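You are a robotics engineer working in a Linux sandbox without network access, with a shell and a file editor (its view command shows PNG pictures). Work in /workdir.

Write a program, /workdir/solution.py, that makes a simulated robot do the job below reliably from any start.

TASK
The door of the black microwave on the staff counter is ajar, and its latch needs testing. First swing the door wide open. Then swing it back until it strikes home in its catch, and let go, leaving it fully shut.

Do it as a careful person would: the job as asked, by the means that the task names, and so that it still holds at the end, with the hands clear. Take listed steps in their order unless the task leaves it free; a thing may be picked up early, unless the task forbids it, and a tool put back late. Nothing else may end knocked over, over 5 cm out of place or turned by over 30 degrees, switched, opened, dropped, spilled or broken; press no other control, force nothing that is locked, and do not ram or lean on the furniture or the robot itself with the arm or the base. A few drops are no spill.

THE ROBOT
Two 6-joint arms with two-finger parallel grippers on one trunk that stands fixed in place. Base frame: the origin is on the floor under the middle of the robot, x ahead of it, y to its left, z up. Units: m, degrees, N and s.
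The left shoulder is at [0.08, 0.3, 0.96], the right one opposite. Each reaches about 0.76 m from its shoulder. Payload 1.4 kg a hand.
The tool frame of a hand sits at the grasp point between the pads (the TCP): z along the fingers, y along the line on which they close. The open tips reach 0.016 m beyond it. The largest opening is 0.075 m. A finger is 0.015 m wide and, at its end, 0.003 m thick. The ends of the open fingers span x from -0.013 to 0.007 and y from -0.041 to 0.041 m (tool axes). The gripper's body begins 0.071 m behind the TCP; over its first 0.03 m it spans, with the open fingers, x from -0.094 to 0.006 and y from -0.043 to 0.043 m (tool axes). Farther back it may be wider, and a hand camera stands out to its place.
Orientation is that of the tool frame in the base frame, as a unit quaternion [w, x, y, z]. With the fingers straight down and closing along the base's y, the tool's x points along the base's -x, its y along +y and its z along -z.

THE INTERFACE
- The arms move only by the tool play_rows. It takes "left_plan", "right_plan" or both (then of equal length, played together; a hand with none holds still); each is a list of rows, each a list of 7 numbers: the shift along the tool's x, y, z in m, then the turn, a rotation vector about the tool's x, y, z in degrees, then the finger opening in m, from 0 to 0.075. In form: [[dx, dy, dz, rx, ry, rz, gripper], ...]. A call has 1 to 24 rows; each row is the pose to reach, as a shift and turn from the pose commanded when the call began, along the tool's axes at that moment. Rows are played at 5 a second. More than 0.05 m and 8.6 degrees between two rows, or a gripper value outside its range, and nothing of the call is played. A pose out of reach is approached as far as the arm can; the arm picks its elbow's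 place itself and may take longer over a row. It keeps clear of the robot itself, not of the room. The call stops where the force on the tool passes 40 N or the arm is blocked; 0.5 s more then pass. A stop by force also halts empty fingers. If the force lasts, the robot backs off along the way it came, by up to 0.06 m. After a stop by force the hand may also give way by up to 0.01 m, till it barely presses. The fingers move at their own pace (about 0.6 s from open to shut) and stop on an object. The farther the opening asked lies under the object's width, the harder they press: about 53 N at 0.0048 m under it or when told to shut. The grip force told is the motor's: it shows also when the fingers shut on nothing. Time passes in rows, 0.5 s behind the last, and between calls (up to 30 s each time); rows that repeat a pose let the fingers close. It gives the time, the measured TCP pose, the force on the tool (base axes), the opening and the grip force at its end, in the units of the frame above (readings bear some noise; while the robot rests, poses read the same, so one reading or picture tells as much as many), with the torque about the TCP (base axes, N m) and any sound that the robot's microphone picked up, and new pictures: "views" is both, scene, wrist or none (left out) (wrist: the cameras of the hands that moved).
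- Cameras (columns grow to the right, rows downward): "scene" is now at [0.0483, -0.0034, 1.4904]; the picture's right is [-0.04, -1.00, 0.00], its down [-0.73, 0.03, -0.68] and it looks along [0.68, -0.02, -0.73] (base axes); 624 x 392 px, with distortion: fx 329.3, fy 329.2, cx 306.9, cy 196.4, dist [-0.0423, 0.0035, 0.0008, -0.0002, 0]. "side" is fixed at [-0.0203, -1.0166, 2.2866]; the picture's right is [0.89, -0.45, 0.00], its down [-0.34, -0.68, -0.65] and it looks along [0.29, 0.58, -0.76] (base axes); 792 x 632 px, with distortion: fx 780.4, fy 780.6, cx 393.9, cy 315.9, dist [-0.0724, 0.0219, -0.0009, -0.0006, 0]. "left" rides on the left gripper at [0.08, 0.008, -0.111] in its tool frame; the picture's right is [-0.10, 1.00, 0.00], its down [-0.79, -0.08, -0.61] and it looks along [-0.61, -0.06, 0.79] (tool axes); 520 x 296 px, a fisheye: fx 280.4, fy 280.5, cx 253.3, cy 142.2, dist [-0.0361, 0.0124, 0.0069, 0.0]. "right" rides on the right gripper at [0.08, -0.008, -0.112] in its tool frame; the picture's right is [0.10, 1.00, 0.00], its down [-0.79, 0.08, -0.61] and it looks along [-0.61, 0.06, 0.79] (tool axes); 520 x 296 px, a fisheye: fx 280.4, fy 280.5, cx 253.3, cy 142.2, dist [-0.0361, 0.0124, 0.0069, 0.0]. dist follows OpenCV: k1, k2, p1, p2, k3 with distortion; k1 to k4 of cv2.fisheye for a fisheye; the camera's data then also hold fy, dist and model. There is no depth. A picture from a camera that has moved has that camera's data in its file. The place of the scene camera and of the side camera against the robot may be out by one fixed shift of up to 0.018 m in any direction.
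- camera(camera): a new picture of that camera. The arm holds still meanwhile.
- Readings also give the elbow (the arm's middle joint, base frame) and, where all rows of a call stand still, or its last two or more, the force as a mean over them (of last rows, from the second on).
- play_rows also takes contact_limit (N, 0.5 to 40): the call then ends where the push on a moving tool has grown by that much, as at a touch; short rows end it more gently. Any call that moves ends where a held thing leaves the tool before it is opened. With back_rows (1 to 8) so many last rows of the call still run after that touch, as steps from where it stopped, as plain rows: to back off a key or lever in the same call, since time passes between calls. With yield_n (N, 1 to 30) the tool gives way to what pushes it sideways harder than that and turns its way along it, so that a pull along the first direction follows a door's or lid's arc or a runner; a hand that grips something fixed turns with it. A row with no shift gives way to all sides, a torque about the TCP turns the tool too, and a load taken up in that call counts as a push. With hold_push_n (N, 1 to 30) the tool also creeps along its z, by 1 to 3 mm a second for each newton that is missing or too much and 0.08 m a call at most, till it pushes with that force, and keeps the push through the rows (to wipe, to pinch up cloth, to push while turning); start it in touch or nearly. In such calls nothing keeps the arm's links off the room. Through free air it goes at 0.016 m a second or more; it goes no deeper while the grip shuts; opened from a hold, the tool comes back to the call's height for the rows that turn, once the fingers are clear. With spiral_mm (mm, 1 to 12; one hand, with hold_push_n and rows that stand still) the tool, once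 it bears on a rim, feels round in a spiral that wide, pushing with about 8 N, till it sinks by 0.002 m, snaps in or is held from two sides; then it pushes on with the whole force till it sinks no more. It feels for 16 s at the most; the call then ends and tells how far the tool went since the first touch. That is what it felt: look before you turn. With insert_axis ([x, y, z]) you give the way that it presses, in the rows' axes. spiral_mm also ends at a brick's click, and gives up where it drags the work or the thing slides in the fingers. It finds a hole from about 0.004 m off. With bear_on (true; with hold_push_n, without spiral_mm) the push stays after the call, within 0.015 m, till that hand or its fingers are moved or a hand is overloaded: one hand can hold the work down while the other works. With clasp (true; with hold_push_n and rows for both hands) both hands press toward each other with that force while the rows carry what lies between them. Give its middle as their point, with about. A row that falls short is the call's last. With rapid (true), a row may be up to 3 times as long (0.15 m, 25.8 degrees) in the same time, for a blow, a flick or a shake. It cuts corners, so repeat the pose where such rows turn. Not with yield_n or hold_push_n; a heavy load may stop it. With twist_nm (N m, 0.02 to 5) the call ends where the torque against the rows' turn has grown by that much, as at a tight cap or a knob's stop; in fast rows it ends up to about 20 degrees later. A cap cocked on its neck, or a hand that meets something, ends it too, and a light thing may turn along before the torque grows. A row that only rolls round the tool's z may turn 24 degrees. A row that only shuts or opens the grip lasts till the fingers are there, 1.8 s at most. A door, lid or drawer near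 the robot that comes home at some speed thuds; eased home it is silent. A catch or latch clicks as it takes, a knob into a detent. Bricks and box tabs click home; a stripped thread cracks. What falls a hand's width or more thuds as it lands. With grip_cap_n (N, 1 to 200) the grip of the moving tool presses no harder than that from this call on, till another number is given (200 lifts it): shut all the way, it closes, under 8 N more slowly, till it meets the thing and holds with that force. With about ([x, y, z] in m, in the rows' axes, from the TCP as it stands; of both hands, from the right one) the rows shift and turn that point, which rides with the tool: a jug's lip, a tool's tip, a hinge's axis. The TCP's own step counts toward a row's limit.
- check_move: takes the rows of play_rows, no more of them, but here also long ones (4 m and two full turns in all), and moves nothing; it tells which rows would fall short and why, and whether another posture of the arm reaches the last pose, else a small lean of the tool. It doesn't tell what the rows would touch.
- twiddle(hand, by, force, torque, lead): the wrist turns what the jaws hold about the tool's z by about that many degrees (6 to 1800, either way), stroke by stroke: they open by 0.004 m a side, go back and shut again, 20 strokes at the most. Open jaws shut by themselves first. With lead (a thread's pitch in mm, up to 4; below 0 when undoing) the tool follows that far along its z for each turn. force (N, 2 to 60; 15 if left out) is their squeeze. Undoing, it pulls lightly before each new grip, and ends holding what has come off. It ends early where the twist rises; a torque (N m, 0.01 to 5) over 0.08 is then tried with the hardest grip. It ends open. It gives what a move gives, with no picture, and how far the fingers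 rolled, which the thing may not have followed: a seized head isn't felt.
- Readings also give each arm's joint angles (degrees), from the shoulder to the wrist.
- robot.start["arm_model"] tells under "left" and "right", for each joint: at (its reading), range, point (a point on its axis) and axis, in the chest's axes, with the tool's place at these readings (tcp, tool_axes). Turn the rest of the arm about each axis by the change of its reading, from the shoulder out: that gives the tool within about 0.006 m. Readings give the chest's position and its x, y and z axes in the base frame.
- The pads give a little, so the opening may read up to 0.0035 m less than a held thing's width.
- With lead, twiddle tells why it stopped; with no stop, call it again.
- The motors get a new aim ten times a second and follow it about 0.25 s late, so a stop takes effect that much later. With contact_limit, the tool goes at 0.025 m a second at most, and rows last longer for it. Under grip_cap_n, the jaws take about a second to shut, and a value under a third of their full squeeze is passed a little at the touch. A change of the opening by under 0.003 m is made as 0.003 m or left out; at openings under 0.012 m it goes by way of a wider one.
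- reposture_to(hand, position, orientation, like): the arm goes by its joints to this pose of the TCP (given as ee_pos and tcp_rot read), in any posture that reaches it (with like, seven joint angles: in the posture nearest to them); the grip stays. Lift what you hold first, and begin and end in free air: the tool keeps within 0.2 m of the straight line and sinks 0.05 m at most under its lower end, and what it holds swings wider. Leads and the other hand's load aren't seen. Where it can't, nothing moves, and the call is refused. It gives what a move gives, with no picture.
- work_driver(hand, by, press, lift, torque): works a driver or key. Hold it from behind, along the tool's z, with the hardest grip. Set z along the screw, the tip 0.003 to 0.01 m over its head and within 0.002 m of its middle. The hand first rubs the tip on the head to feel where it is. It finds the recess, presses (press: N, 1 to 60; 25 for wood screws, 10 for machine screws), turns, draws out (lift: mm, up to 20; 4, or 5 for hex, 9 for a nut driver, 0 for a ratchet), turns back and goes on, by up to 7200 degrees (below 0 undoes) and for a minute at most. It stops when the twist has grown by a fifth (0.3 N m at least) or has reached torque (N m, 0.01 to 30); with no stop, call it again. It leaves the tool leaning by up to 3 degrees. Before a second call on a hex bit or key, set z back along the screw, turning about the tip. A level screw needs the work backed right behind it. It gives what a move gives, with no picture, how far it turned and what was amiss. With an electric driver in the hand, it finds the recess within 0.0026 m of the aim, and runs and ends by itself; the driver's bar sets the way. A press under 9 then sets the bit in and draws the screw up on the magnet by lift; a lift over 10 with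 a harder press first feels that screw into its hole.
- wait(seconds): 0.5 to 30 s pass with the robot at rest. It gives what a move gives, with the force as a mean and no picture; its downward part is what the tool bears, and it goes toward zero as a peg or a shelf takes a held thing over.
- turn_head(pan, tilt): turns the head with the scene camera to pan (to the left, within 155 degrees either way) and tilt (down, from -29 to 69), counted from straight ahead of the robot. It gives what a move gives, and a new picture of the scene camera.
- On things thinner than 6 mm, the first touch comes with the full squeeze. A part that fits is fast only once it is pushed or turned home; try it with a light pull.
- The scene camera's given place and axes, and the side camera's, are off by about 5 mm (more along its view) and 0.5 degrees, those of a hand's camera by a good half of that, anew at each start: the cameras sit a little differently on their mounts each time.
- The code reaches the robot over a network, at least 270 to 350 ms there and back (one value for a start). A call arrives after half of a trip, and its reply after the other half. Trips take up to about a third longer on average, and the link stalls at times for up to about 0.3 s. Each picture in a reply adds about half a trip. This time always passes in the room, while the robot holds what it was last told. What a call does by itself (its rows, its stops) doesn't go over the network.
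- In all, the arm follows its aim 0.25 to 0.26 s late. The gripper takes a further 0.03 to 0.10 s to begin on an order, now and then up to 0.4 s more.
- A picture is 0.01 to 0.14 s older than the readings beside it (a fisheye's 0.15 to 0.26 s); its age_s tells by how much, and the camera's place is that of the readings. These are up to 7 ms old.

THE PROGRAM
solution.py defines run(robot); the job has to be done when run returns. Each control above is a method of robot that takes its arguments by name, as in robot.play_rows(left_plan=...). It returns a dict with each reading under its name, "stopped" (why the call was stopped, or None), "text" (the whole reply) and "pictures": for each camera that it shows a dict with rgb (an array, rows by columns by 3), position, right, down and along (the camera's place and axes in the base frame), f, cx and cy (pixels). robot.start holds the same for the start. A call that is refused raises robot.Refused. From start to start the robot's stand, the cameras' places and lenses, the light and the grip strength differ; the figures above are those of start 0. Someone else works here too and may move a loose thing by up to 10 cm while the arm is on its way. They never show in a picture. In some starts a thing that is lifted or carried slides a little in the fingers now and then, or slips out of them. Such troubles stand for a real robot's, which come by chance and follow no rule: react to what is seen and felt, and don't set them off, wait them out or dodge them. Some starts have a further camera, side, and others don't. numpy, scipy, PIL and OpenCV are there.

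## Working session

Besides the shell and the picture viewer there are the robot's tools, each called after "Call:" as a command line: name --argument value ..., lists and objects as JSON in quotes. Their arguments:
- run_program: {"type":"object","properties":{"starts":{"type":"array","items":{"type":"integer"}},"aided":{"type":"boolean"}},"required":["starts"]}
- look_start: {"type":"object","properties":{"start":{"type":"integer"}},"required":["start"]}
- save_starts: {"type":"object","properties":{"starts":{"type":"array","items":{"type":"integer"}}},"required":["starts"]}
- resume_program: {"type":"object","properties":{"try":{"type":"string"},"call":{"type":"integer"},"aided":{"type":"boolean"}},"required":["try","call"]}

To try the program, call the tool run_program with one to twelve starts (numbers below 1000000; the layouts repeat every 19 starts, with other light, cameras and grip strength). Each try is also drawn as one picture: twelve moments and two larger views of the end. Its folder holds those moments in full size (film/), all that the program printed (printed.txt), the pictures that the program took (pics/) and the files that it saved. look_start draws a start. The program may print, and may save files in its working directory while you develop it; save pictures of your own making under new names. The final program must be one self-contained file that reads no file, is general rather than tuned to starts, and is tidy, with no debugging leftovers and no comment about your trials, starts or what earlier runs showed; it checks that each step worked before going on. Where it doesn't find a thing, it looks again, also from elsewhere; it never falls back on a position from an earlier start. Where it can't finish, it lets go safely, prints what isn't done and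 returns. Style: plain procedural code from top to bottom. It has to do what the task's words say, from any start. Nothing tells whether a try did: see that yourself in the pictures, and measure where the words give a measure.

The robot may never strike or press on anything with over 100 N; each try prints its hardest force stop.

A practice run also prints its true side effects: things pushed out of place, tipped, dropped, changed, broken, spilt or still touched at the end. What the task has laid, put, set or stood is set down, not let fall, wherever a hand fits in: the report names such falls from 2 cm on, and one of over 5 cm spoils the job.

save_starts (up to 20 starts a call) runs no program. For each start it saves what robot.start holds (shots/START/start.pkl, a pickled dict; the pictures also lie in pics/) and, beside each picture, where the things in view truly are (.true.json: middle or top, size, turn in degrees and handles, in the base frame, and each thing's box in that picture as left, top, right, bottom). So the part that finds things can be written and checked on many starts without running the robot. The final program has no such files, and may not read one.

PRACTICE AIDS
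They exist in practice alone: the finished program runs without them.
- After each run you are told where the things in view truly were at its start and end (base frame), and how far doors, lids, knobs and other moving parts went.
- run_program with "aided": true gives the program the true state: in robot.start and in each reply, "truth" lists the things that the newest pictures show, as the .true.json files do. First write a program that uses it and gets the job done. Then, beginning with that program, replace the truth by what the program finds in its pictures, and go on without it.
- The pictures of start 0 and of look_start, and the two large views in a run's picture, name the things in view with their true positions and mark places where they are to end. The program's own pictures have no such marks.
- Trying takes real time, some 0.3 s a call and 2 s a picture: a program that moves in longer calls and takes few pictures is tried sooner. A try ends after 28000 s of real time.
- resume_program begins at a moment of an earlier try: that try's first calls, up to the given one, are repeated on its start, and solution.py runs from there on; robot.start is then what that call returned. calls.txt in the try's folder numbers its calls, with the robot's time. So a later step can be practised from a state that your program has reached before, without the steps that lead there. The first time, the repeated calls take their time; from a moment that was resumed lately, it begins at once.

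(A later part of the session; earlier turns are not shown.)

View /tmp/g0.png

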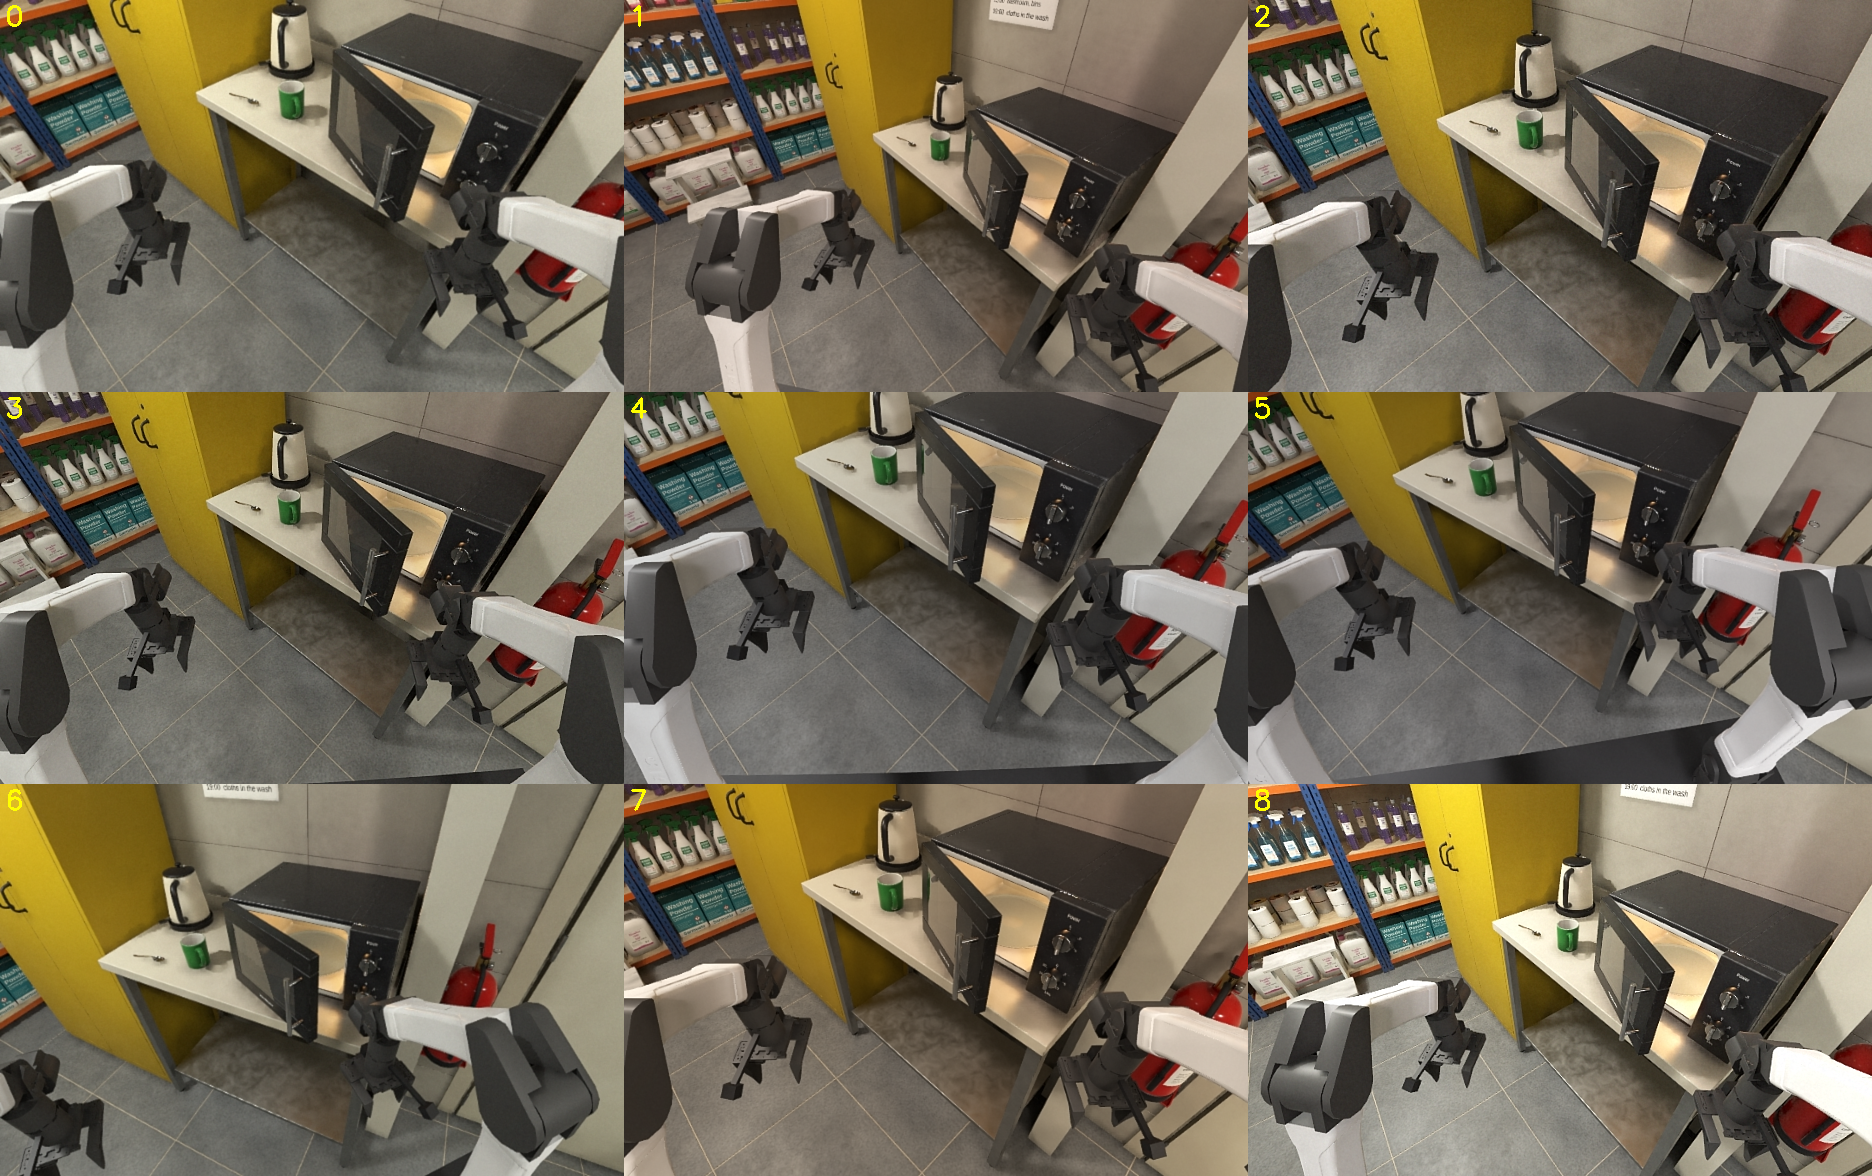

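View /tmp/g1.png

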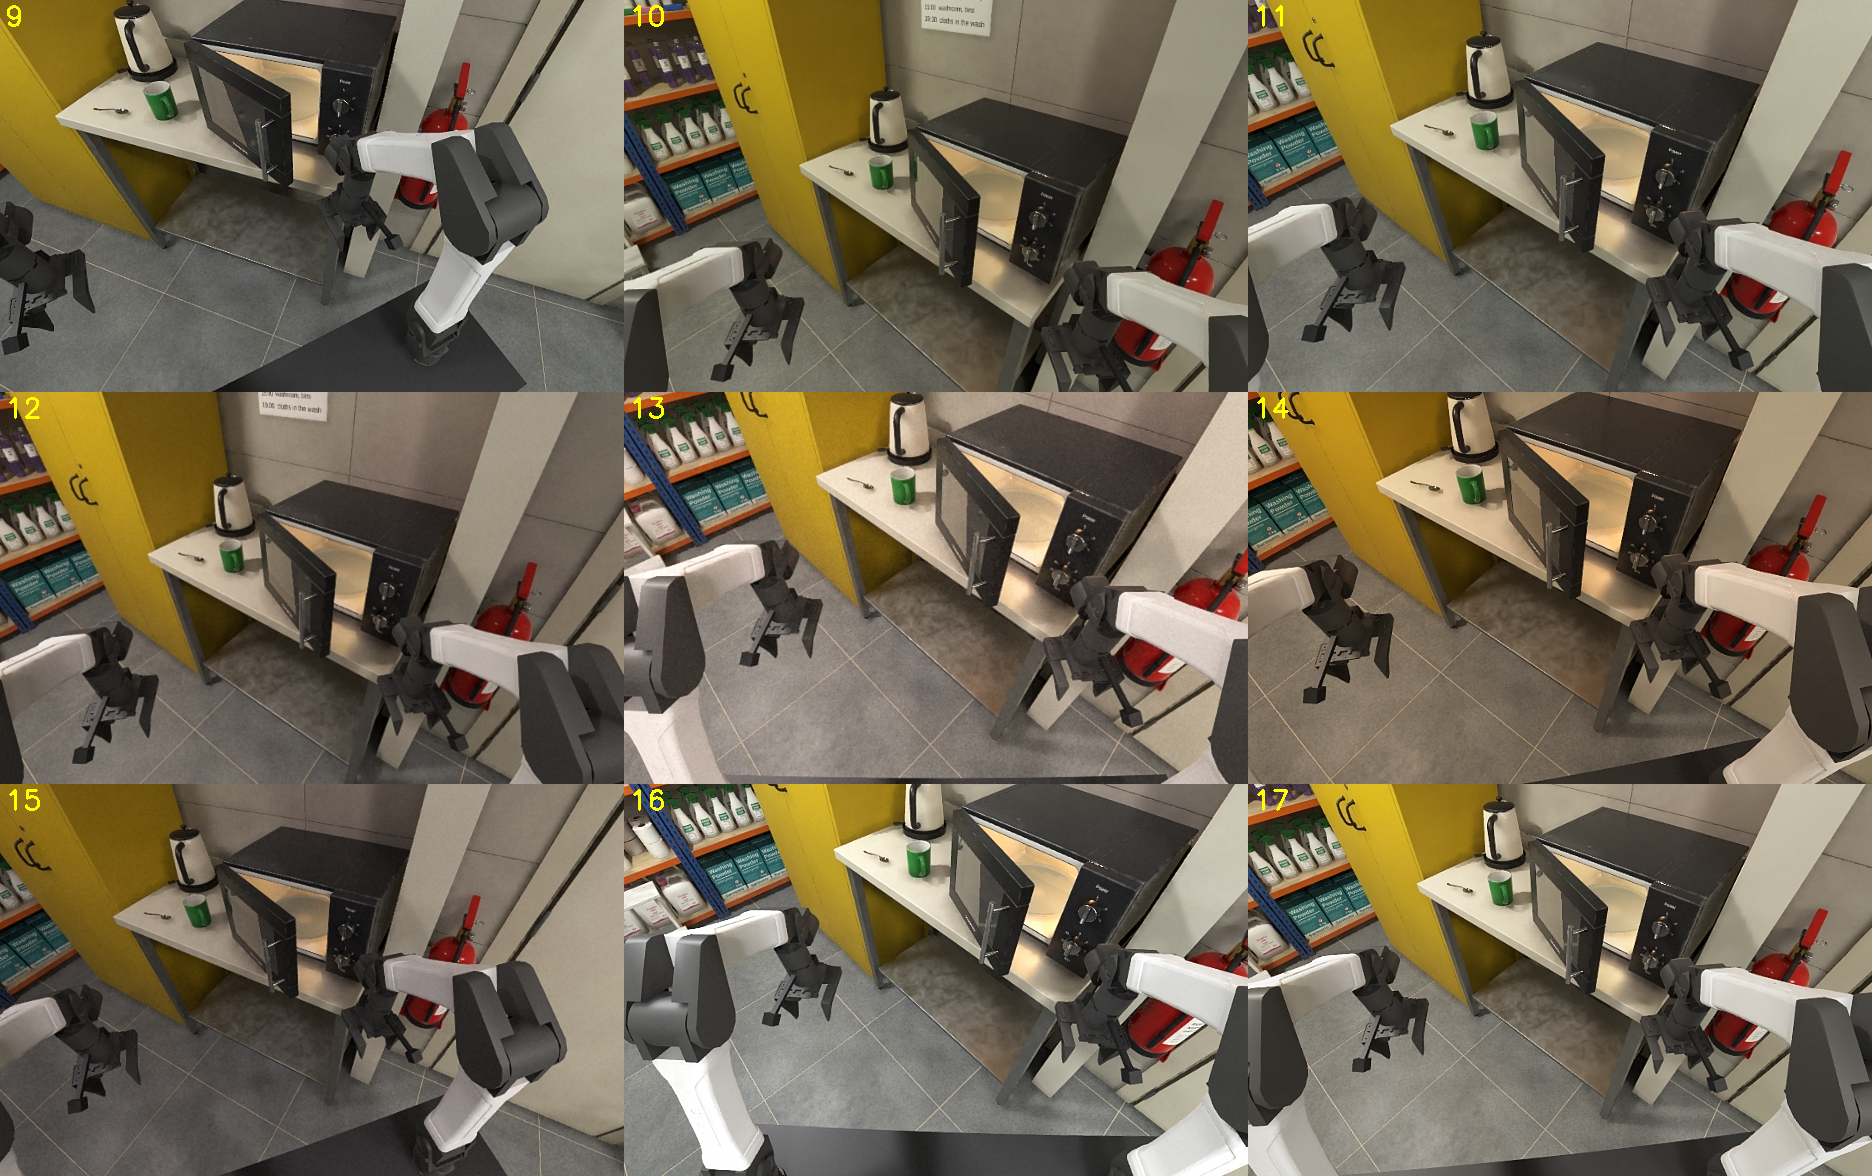

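```bash
cd /workdir; python3 -c "
import pickle,json,numpy as np,cv2
s=pickle.load(open('shots/16/start.pkl','rb'))
im=s['pictures']['scene']['rgb'][:,:,::-1]
cv2.imwrite('/tmp/a.png',cv2.resize(im[0:260,290:600],None,fx=4,fy=4,interpolation=cv2.INTER_CUBIC))
ims=[]
for i in range(19):
    s=pickle.load(open(f'shots/{i}/start.pkl','rb'))
    p=s['pictures']['side'];q=s['pictures']['scene']
    print(i,p['position'],p['along'],p['f'],'|',q['position'],q['f'],q['cx'],q['cy'],q['dist'], s['pictures']['left']['f'])
    im=p['rgb'][:,:,::-1].copy()
    im=cv2.resize(im,(396,316))
    cv2.putText(im,str(i),(5,25),0,0.9,(0,255,255),2)
    ims.append(im)
ims.append(ims[0]*0)
cv2.imwrite('/tmp/g0.png',np.vstack([np.hstack(ims[r*5:r*5+5]) for r in range(4)]))
"
```

```text
0 [-0.0203 -1.0166  2.2866] [ 0.2903  0.5771 -0.7634] 780.4 | [ 0.0483 -0.0034  1.4904] 329.3 306.9 196.4 [-0.0423  0.0035  0.0008 -0.0002  0.    ] 280.4
1 [ 0.4054 -0.2537  1.8664] [ 0.1067  0.3735 -0.9215] 780.4 | [0.0538 0.0159 1.5015] 273.9 306.9 196.4 [-0.0423  0.0035  0.0008 -0.0002  0.    ] 280.4
2 [ 0.3218 -0.2086  1.8933] [ 0.1803  0.2588 -0.949 ] 773.4 | [5.3500e-02 5.0000e-04 1.4988e+00] 343.2 306.9 196.4 [-0.0423  0.0035  0.0008 -0.0002  0.    ] 280.4
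3 [0.3632 0.1205 1.9076] [ 0.1063 -0.2646 -0.9585] 658.5 | [ 0.0491 -0.0048  1.4917] 287.3 306.9 196.4 [-0.0423  0.0035  0.0008 -0.0002  0.    ] 280.4
4 [ 0.5408 -0.2683  1.8543] [-0.1074  0.3605 -0.9266] 746.5 | [ 0.0451 -0.0029  1.4861] 333.2 306.9 196.4 [-0.0423  0.0035  0.0008 -0.0002  0.    ] 280.4
5 [ 0.4456 -0.2643  1.8828] [-0.0443  0.3209 -0.9461] 780.4 | [ 0.0436 -0.0129  1.4852] 308.1 306.9 196.4 [-0.0423  0.0035  0.0008 -0.0002  0.    ] 280.4
6 [0.2765 0.1509 1.8946] [ 0.201  -0.2577 -0.9451] 594.3 | [ 0.0496 -0.0372  1.5044] 301.7 306.9 196.4 [-0.0423  0.0035  0.0008 -0.0002  0.    ] 280.4
7 [ 0.3322 -0.1883  1.8773] [ 0.2138  0.2702 -0.9388] 747.0 | [0.0517 0.     1.4957] 339.5 306.9 196.4 [-0.0423  0.0035  0.0008 -0.0002  0.    ] 280.4
8 [ 0.34  -0.213  1.895] [ 0.1564  0.266  -0.9512] 773.6 | [0.055  0.0132 1.503 ] 293.4 306.9 196.4 [-0.0423  0.0035  0.0008 -0.0002  0.    ] 280.4
9 [ 0.4016 -0.3367  1.8849] [ 0.0545  0.3495 -0.9353] 780.4 | [ 0.0357 -0.0394  1.4854] 303.0 306.9 196.4 [-0.0423  0.0035  0.0008 -0.0002  0.    ] 280.4
10 [ 0.4244 -0.2126  1.8801] [ 0.0747  0.3197 -0.9446] 780.4 | [ 0.0594 -0.0054  1.5111] 321.8 306.9 196.4 [-0.0423  0.0035  0.0008 -0.0002  0.    ] 280.4
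11 [ 0.3373 -0.2058  1.8972] [ 0.1593  0.2556 -0.9536] 772.2 | [ 0.0521 -0.0121  1.4975] 339.1 306.9 196.4 [-0.0423  0.0035  0.0008 -0.0002  0.    ] 280.4
12 [ 0.3633 -0.2142  1.8972] [ 0.1242  0.2713 -0.9544] 780.1 | [ 0.0557 -0.0183  1.5061] 295.8 306.9 196.4 [-0.0423  0.0035  0.0008 -0.0002  0.    ] 280.4
13 [ 0.4115 -0.3027  1.8745] [ 0.0324  0.3848 -0.9224] 780.4 | [ 4.6000e-02 -3.0000e-04  1.4872e+00] 313.9 306.9 196.4 [-0.0423  0.0035  0.0008 -0.0002  0.    ] 280.4
14 [ 0.2505 -0.2903  1.8616] [ 0.277   0.3642 -0.8892] 780.4 | [ 0.0451 -0.0147  1.4875] 321.7 306.9 196.4 [-0.0423  0.0035  0.0008 -0.0002  0.    ] 280.4
15 [ 0.2351 -0.5605  1.7151] [ 0.2802  0.6843 -0.6732] 780.4 | [ 0.0435 -0.0289  1.4899] 271.7 306.9 196.4 [-0.0423  0.0035  0.0008 -0.0002  0.    ] 280.4
16 [ 0.3845 -0.2267  1.8964] [ 0.0851  0.2961 -0.9514] 780.4 | [0.0424 0.0035 1.4825] 302.4 306.9 196.4 [-0.0423  0.0035  0.0008 -0.0002  0.    ] 280.4
17 [0.3355 0.1934 1.8781] [ 0.1521 -0.2924 -0.9441] 671.2 | [ 0.0466 -0.0089  1.4886] 295.5 306.9 196.4 [-0.0423  0.0035  0.0008 -0.0002  0.    ] 280.4
18 [ 0.4139 -0.2594  1.8861] [ 0.0273  0.3332 -0.9425] 780.4 | [4.7900e-02 1.2000e-03 1.4899e+00] 273.6 306.9 196.4 [-0.0423  0.0035  0.0008 -0.0002  0.    ] 280.4
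```

View /tmp/a.png

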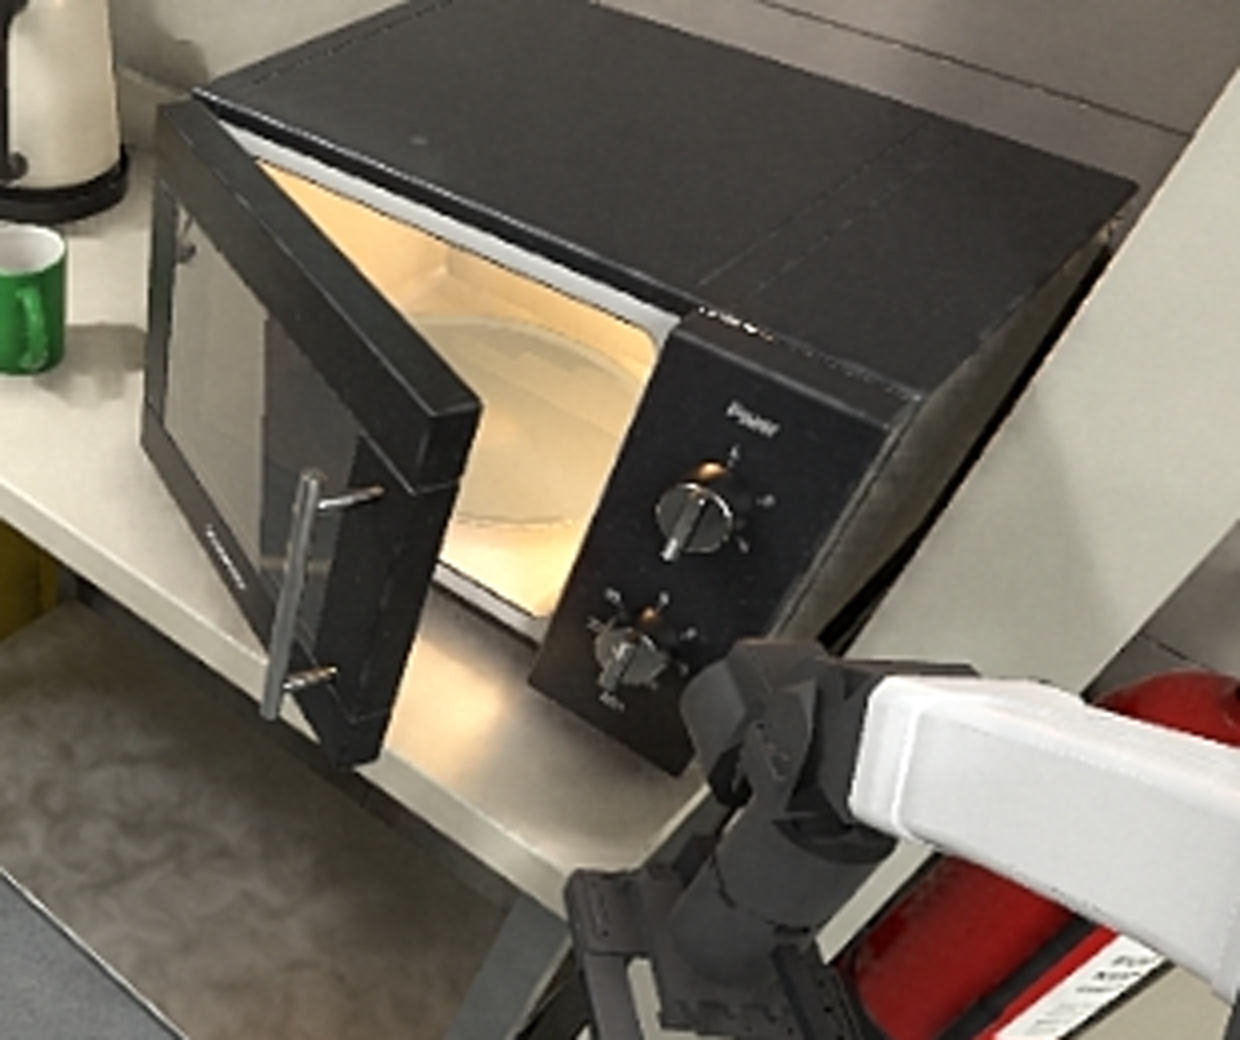

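View /tmp/g0.png

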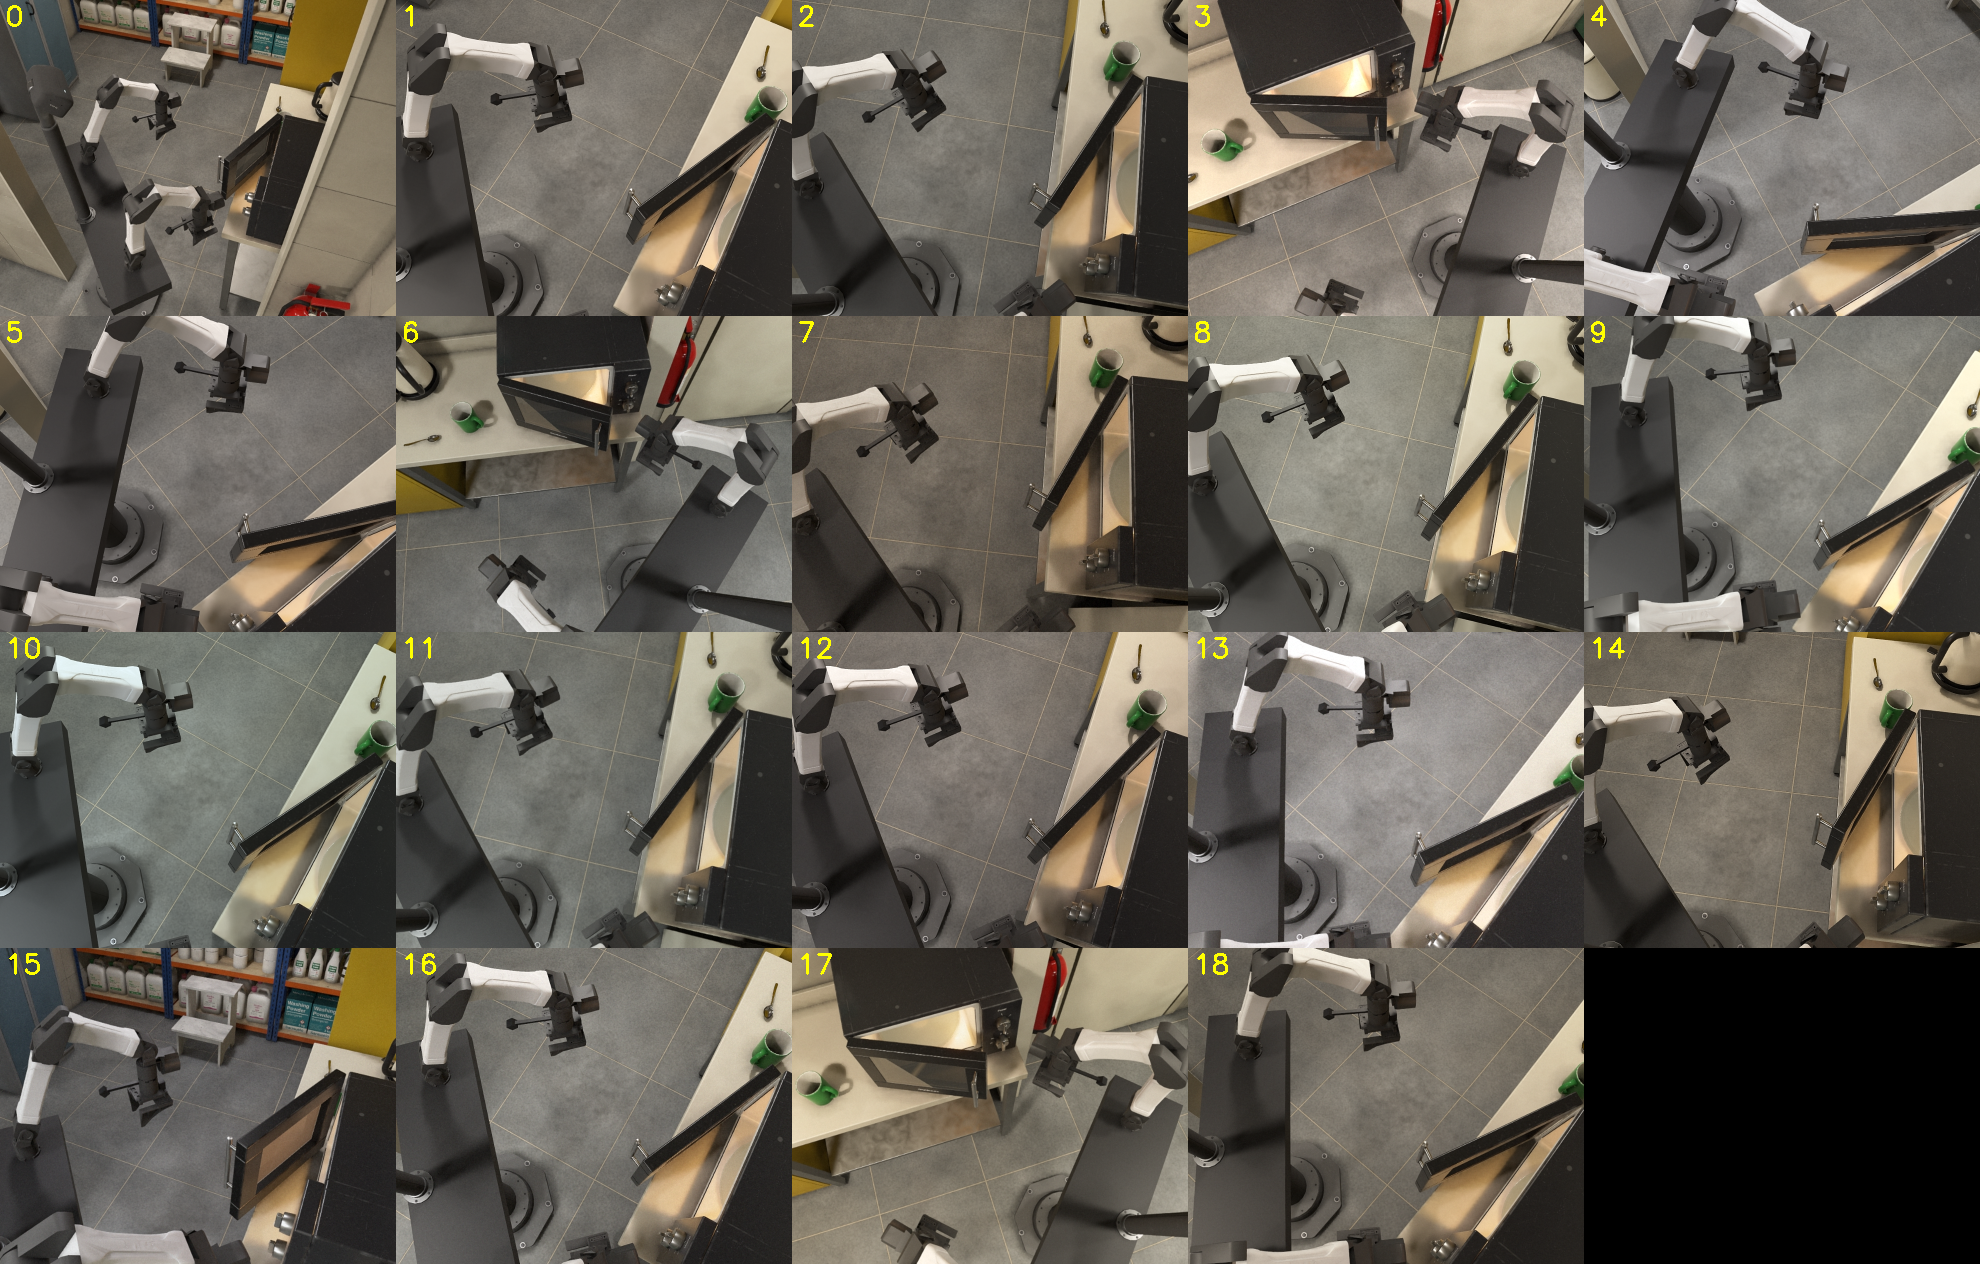

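```bash
mkdir -p /workdir/dev; cd /workdir; cat > dev/common.py <<'EOF'
import pickle,json,numpy as np,cv2
from scipy.spatial.transform import Rotation as Rot
def load(i):
    s=pickle.load(open(f'/workdir/shots/{i}/start.pkl','rb'))
    t=json.load(open(f'/workdir/shots/{i}/pics/000_scene.true.json'))['things']
    return s,[x for x in t if x['name']=='microwave door'][0]
def loadpic(path):
    d=json.load(open(path.replace('.png','.json')))
    for k in('position','right','down','along','dist'): d[k]=np.array(d[k],float)
    d['rgb']=cv2.imread(path)[:,:,::-1].copy()
    return d
def proj(p,X):
    X=np.asarray(X,float)-p['position']
    x,y,z=X@p['right'],X@p['down'],X@p['along']
    k=p['dist']
    if p['model']=='fisheye':
        r=np.hypot(x,y)+1e-12;t=np.arctan2(r,z)
        s=t*(1+k[0]*t**2+k[1]*t**4+k[2]*t**6+k[3]*t**8)/r
        a,b=x*s,y*s
    else:
        x,y=x/z,y/z;r2=x*x+y*y
        s=1+k[0]*r2+k[1]*r2**2+k[4]*r2**3
        a=x*s+2*k[2]*x*y+k[3]*(r2+2*x*x);b=y*s+k[2]*(r2+2*y*y)+2*k[3]*x*y
    return np.stack([p['cx']+p['f']*a,p['cy']+p['fy']*b],-1)
def ray(p,uv):
    K=np.array([[p['f'],0,p['cx']],[0,p['fy'],p['cy']],[0,0,1]])
    uv=np.array(uv,float).reshape(-1,1,2)
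    n=(cv2.fisheye.undistortPoints(uv,K,p['dist']) if p['model']=='fisheye' else cv2.undistortPoints(uv,K,p['dist'])).reshape(-1,2)
    d=n[:,:1]*p['right']+n[:,1:]*p['down']+p['along']
    return d/np.linalg.norm(d,axis=1,keepdims=True)
EOF
python3 -c "
import sys;sys.path.insert(0,'dev')
from common import *
s,t=load(3);im=s['pictures']['side']['rgb'][:,:,::-1]
cv2.imwrite('/tmp/a.png',cv2.resize(im[0:340,40:520],None,fx=3,fy=3,interpolation=cv2.INTER_CUBIC))
s,t=load(7);im=s['pictures']['side']['rgb'][:,:,::-1]
cv2.imwrite('/tmp/b.png',cv2.resize(im[100:620,430:792],None,fx=2.5,fy=2.5,interpolation=cv2.INTER_CUBIC))
"
```

```text
(no output)
```

View /tmp/a.png

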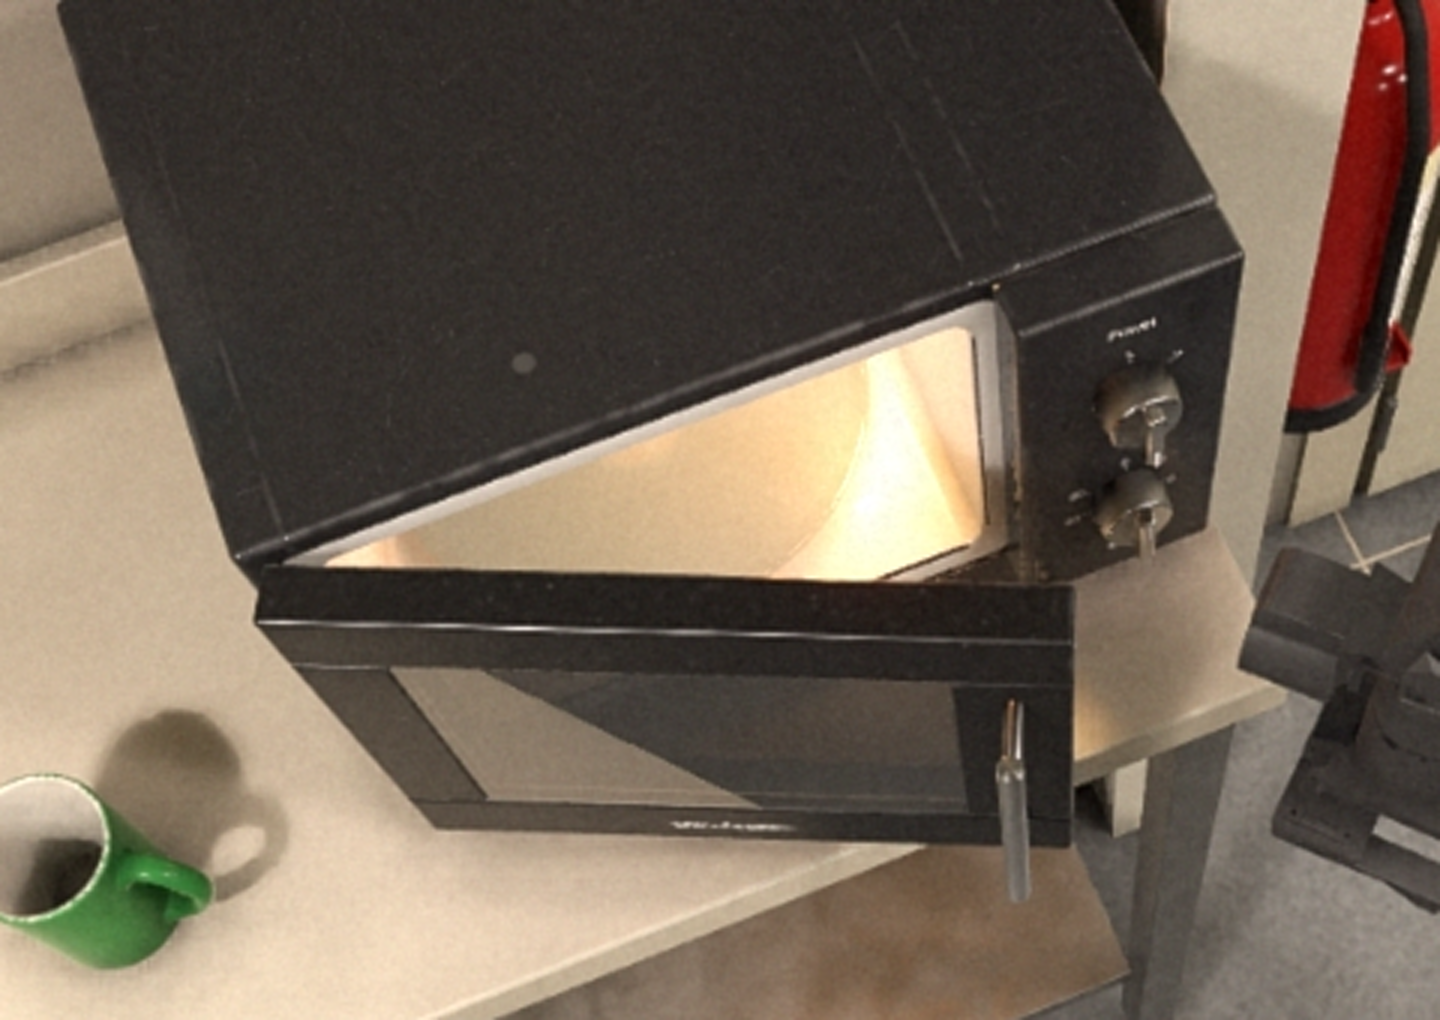

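View /tmp/b.png

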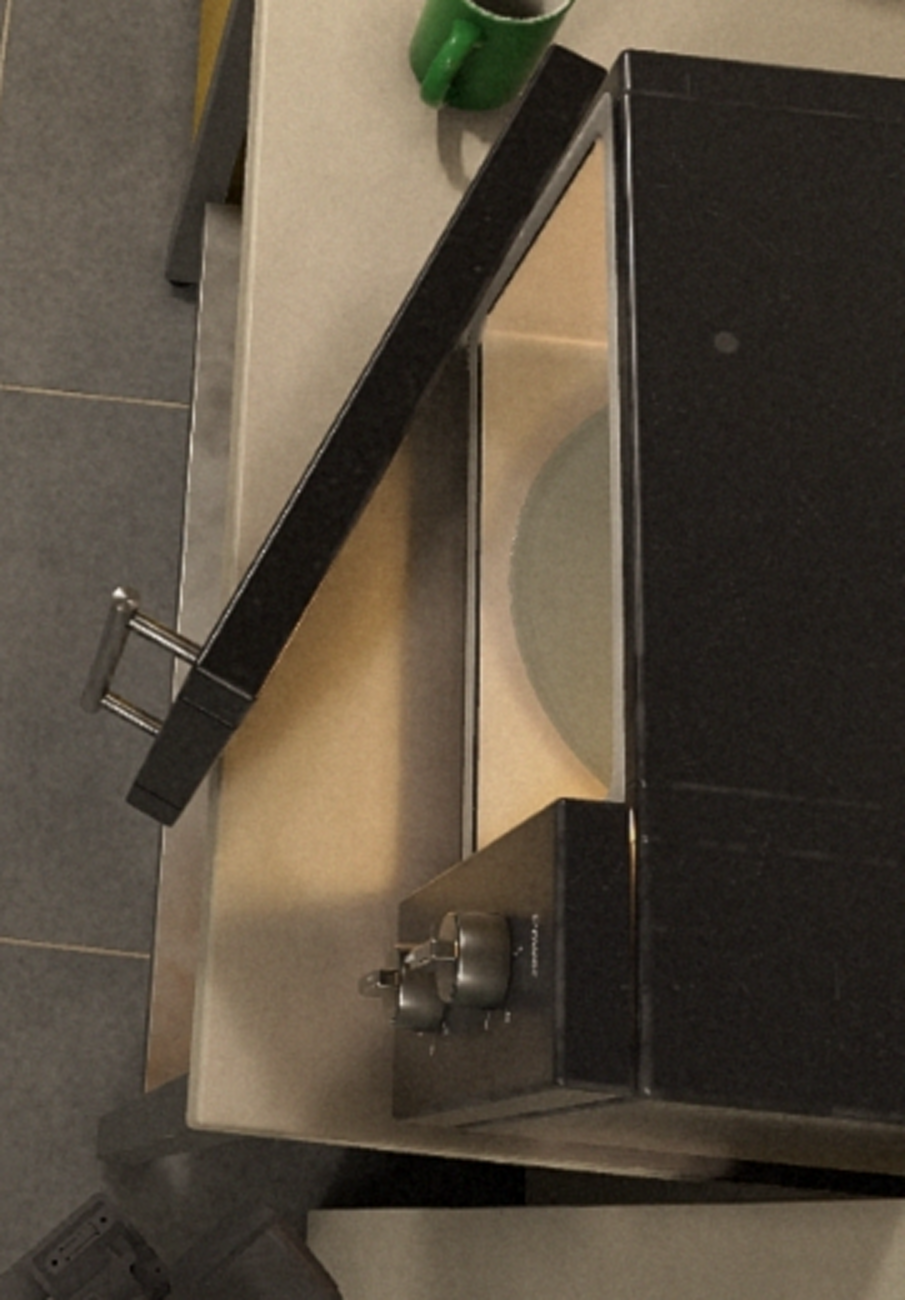

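```bash
cd /workdir; cat > dev/tri.py <<'EOF'
from common import *
V={'a':(16,'scene',290,0,4),'b':(3,'side',40,0,3),'c':(7,'side',430,100,2.5)}
pts={
 'door top outer free':dict(a=(433,415),b=(1072,645),c=(197,668)),
 'door top inner free':dict(a=(482,403),b=(1075,588),c=(252,697)),
 'door top outer hinge':dict(a=(158,108),b=(255,625),c=(553,44)),
 'door top inner hinge':dict(a=(197,96),b=(260,568),c=(606,68)),
 'door bot outer free':dict(a=(337,772),b=(1070,848),c=(126,802)),
 'door bot outer hinge':dict(a=(140,442),b=(437,828)),
 'door bot inner free':dict(a=(378,760),c=(171,827)),
 'door bar top':dict(a=(311,475),b=(1011,768),c=(124,597)),
 'door bar bot':dict(a=(268,715),b=(1019,895),c=(91,706)),
 'door post top at face':dict(a=(383,492),b=(1015,703)),
 'door post bot at face':dict(a=(337,674),c=(162,727)),
 'body top front left':dict(a=(194,91),b=(233,557),c=(626,51)),
 'body top front right':dict(a=(922,398),b=(1215,203),c=(645,1092)),
 'panel top left':dict(a=(679,336),b=(1020,333),c=(558,799)),
 'panel top right':dict(a=(888,428),b=(1243,255),c=(557,1084)),
 'panel bot left':dict(a=(528,683),c=(400,902)),
 'panel bot right':dict(a=(680,777),b=(1205,530),c=(395,1117)),
 'counter corner':dict(b=(1283,692),c=(190,1125)),
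}
def frame(t,door):
    a=np.radians(225-(25 if door else 0))
    u=np.array([np.cos(a),np.sin(a),0]);n=np.array([np.sin(a),-np.cos(a),0])
    return np.array([*t['pivot'][:2],0]),np.stack([u,n,[0,0,1]])
for k,obs in pts.items():
    A=np.zeros((3,3));b=np.zeros(3);L=[]
    for v,uv in obs.items():
        i,c,x0,y0,sc=V[v];s,t=load(i);p=s['pictures'][c]
        d=ray(p,[(uv[0]+.5)/sc-.5+x0,(uv[1]+.5)/sc-.5+y0])[0]
        o,R=frame(t,k.startswith('door'))
        d=R@d;c=R@(p['position']-o);M=np.eye(3)-np.outer(d,d);A+=M;b+=M@c;L.append((M,c))
    X=np.linalg.solve(A,b)
    print(k,X.round(3),[round(float(np.linalg.norm(M@(X-c))),3) for M,c in L])
s,t=load(16);p=s['pictures']['scene'];o,R=frame(t,0)
for uv in [(1138,187)]:
    d=ray(p,[(uv[0]+.5)/4-.5+290,(uv[1]+.5)/4-.5])[0]
    print(R@(p['position']+d*(1.17-p['position'][2])/d[2]-o))
EOF
cd dev; python3 tri.py
```

```text
door top outer free [ 3.420e-01 -1.000e-03  1.173e+00] [0.004, 0.01, 0.012]
door top inner free [ 0.342 -0.025  1.175] [0.004, 0.01, 0.013]
door top outer hinge [ 1.000e-03 -1.000e-03  1.169e+00] [0.005, 0.009, 0.013]
door top inner hinge [ 1.000e-03 -2.600e-02  1.172e+00] [0.004, 0.009, 0.012]
door bot outer free [ 0.342 -0.     0.926] [0.004, 0.009, 0.012]
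door bot outer hinge [0.015 0.004 0.93 ] [0.002, 0.002]
door bot inner free [ 0.331 -0.033  0.914] [0.007, 0.007]
door bar top [0.318 0.04  1.133] [0.004, 0.009, 0.012]
door bar bot [0.318 0.039 0.963] [0.004, 0.01, 0.012]
door post top at face [0.327 0.004 1.117] [0.003, 0.003]
door post bot at face [ 0.306 -0.005  0.974] [0.008, 0.008]
body top front left [ 1.00e-03 -3.30e-02  1.17e+00] [0.004, 0.009, 0.013]
body top front right [ 0.453 -0.029  1.176] [0.003, 0.011, 0.013]
panel top left [0.348 0.    1.172] [0.005, 0.009, 0.013]
panel top right [0.452 0.002 1.175] [0.002, 0.009, 0.011]
panel bot left [ 0.341 -0.009  0.917] [0.007, 0.007]
panel bot right [0.453 0.002 0.931] [0.005, 0.01, 0.013]
counter corner [0.46  0.097 0.897] [0.009, 0.009]
[ 0.45148225 -0.35549265  1.17      ]
```

```bash
cd /workdir; cat > dev/kin.py <<'EOF'
from common import *
from scipy.optimize import least_squares
AM=load(0)[0]['arm_model']
IDX=[0,1,3,4,5,6]
def fk(hand,q,am=AM,full=False):
    m=am[hand];R=np.eye(3);t=np.zeros(3);pts=[]
    for j,a in zip(IDX,q):
        ax=np.array(m['axis'][j]);p=np.array(m['point'][j])
        pts.append(R@p+t+[0,0,.96])
        Rj=Rot.from_rotvec(ax/np.linalg.norm(ax)*np.radians(a-m['at'][j])).as_matrix()
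        t=R@(p-Rj@p)+t;R=R@Rj
    P=R@np.array(m['tcp'])+t+[0,0,.96];T=R@np.array(m['tool_axes']).T
    return (P,T,np.array(pts)) if full else (P,T)
def aim(h,pitch=0,roll=0):
    h,pitch=np.radians([h,pitch])
    z=np.array([np.cos(h)*np.cos(pitch),np.sin(h)*np.cos(pitch),-np.sin(pitch)])
    y=np.array([-np.sin(h),np.cos(h),0])
    return np.stack([np.cross(y,z),y,z],1)@Rot.from_euler('z',roll,degrees=True).as_matrix()
def ik(hand,P,T,q0=None):
    m=AM[hand];lo,hi=np.array([m['range'][j] for j in IDX]).T;lo=lo.copy();lo[2]=14
    if q0 is None:q0=np.array([0,30,90,-30,90,0.])
    def f(q):
        p,t=fk(hand,q);return np.r_[(p-P)*1000,Rot.from_matrix(t@T.T).as_rotvec()*300]
    r=least_squares(f,np.clip(q0,lo+.1,hi-.1),bounds=(lo,hi));return r.x,np.linalg.norm(r.fun)
LAY=[(0.82,-0.088),(0.856,0.018),(0.82,-0.017)]
def doorpt(piv,th,u,n,z):
    a=np.radians(225-th)
    return np.array([piv[0]+u*np.cos(a)+n*np.sin(a),piv[1]+u*np.sin(a)-n*np.cos(a),z])
if __name__=='__main__':
  for piv in LAY:
    print(piv)
    for hand,ths in(('left',(0,10,25,60,80,95)),('right',(0,25,40))):
      for th in ths:
        P=doorpt(piv,th,.317,.039,1.03);s=''
        for al in range(0,100,15):
            q,e=ik(hand,P,aim(-45-th+al))
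            s+=f' a{al}:'+(f'[e{q[2]:3.0f} p{q[3]:3.0f} y{q[4]:3.0f}]' if e<1 else f'   x{e:4.0f}        ')
        print(hand[0],th,s)
EOF
cd dev; python3 kin.py
```

```text
(0.82, -0.088)
l 0  a0:   x  11         a15:   x  20         a30:   x  41         a45:   x  69         a60:   x 102         a75:   x 138         a90:   x 176        
l 10  a0:[e 60 p-24 y 81] a15:[e 60 p-23 y101] a30:[e 50 p-19 y120] a45:[e 14 p -1 y138] a60:   x  31         a75:   x  66         a90:   x 103        
l 25  a0:[e 86 p-35 y 58] a15:[e 92 p-37 y 77] a30:[e 92 p-38 y 98] a45:[e 88 p-36 y118] a60:[e 78 p-32 y137] a75:[e 61 p-24 y154] a90:[e 27 p -8 y170]
l 60  a0:   x  18         a15:[e 93 p-38 y 12] a30:[e106 p-43 y 29] a45:[e115 p-46 y 48] a60:[e121 p-47 y 69] a75:[e123 p-48 y 90] a90:[e121 p-47 y112]
l 80  a0:   x 159         a15:   x  91         a30:   x  23         a45:[e 86 p-35 y 11] a60:[e100 p-41 y 28] a75:[e110 p-44 y 46] a90:[e117 p-46 y 67]
l 95  a0:   x 262         a15:   x 192         a30:   x 122         a45:   x  52         a60:[e 58 p-23 y  6] a75:[e 78 p-32 y 22] a90:[e 92 p-37 y 39]
r 0  a0:[e112 p-45 y154] a15:[e121 p-47 y135] a30:[e127 p-49 y115] a45:[e130 p-49 y 93] a60:[e128 p-49 y 70] a75:[e123 p-48 y 49] a90:[e114 p-45 y 30]
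r 25  a0:   x  77         a15:   x  15         a30:[e114 p-45 y168] a45:[e124 p-48 y150] a60:[e132 p-50 y131] a75:[e137 p-50 y109] a90:[e139 p-50 y 86]
r 40  a0:   x 183         a15:   x 117         a30:   x  50         a45:[e 99 p-40 y176] a60:[e112 p-45 y160] a75:[e122 p-48 y142] a90:[e129 p-49 y122]
(0.856, 0.018)
l 0  a0:[e 58 p-23 y 85] a15:[e 56 p-21 y105] a30:[e 43 p-16 y124] a45:   x  11         a60:   x  42         a75:   x  78         a90:   x 115        
l 10  a0:[e 79 p-32 y 70] a15:[e 82 p-33 y 90] a30:[e 79 p-32 y110] a45:[e 70 p-28 y129] a60:[e 53 p-20 y147] a75:   x   7         a90:   x  42        
l 25  a0:[e 94 p-38 y 45] a15:[e102 p-41 y 64] a30:[e106 p-43 y 85] a45:[e105 p-42 y105] a60:[e 99 p-40 y125] a75:[e 89 p-36 y144] a90:[e 74 p-30 y161]
l 60  a0:   x  70         a15:   x  11         a30:[e 99 p-40 y 15] a45:[e111 p-44 y 33] a60:[e119 p-47 y 52] a75:[e124 p-48 y 73] a90:[e126 p-48 y 94]
l 80  a0:   x 212         a15:   x 143         a30:   x  74         a45:   x  10         a60:[e 86 p-35 y 15] a75:[e 99 p-40 y 33] a90:[e109 p-44 y 51]
l 95  a0:   x 312         a15:   x 240         a30:   x 170         a45:   x  99         a60:   x  29         a75:[e 52 p-20 y 11] a90:[e 73 p-30 y 28]
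r 0  a0:[e 88 p-36 y164] a15:[e101 p-41 y147] a30:[e111 p-44 y128] a45:[e116 p-46 y108] a60:[e118 p-46 y 87] a75:[e115 p-46 y 65] a90:[e108 p-43 y 46]
r 25  a0:   x 115         a15:   x  47         a30:[e 83 p-34 y175] a45:[e 98 p-40 y158] a60:[e109 p-44 y141] a75:[e117 p-46 y121] a90:[e121 p-47 y100]
r 40  a0:   x 220         a15:   x 149         a30:   x  79         a45:   x  14         a60:[e 78 p-32 y166] a75:[e 93 p-38 y149] a90:[e103 p-42 y130]
(0.82, -0.017)
l 0  a0:[e 59 p-23 y 90] a15:[e 55 p-21 y110] a30:[e 39 p-13 y129] a45:   x  17         a60:   x  50         a75:   x  85         a90:   x 125        
l 10  a0:[e 82 p-33 y 76] a15:[e 83 p-34 y 96] a30:[e 79 p-32 y115] a45:[e 68 p-27 y134] a60:[e 48 p-18 y152] a75:   x  14         a90:   x  51        
l 25  a0:[e 99 p-40 y 51] a15:[e106 p-43 y 71] a30:[e108 p-43 y 91] a45:[e105 p-42 y112] a60:[e 98 p-40 y132] a75:[e 87 p-35 y150] a90:[e 71 p-28 y167]
l 60  a0:   x  50         a15:[e 96 p-39 y  4] a30:[e109 p-44 y 20] a45:[e119 p-47 y 38] a60:[e127 p-49 y 58] a75:[e131 p-49 y 80] a90:[e130 p-49 y102]
l 80  a0:   x 192         a15:   x 124         a30:   x  56         a45:[e 85 p-35 y  3] a60:[e100 p-40 y 19] a75:[e111 p-44 y 37] a90:[e119 p-47 y 56]
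l 95  a0:   x 293         a15:   x 224         a30:   x 154         a45:   x  84         a60:   x  16         a75:[e 74 p-30 y 14] a90:[e 89 p-36 y 31]
r 0  a0:[e104 p-42 y163] a15:[e115 p-46 y145] a30:[e123 p-48 y125] a45:[e127 p-49 y104] a60:[e128 p-49 y 82] a75:[e125 p-48 y 61] a90:[e117 p-46 y 40]
r 25  a0:   x 109         a15:   x  43         a30:[e100 p-41 y175] a45:[e113 p-45 y158] a60:[e122 p-48 y140] a75:[e129 p-49 y120] a90:[e133 p-50 y 98]
r 40  a0:   x 214         a15:   x 146         a30:   x  78         a45:   x  14         a60:[e 96 p-39 y166] a75:[e108 p-43 y149] a90:[e117 p-46 y130]
```

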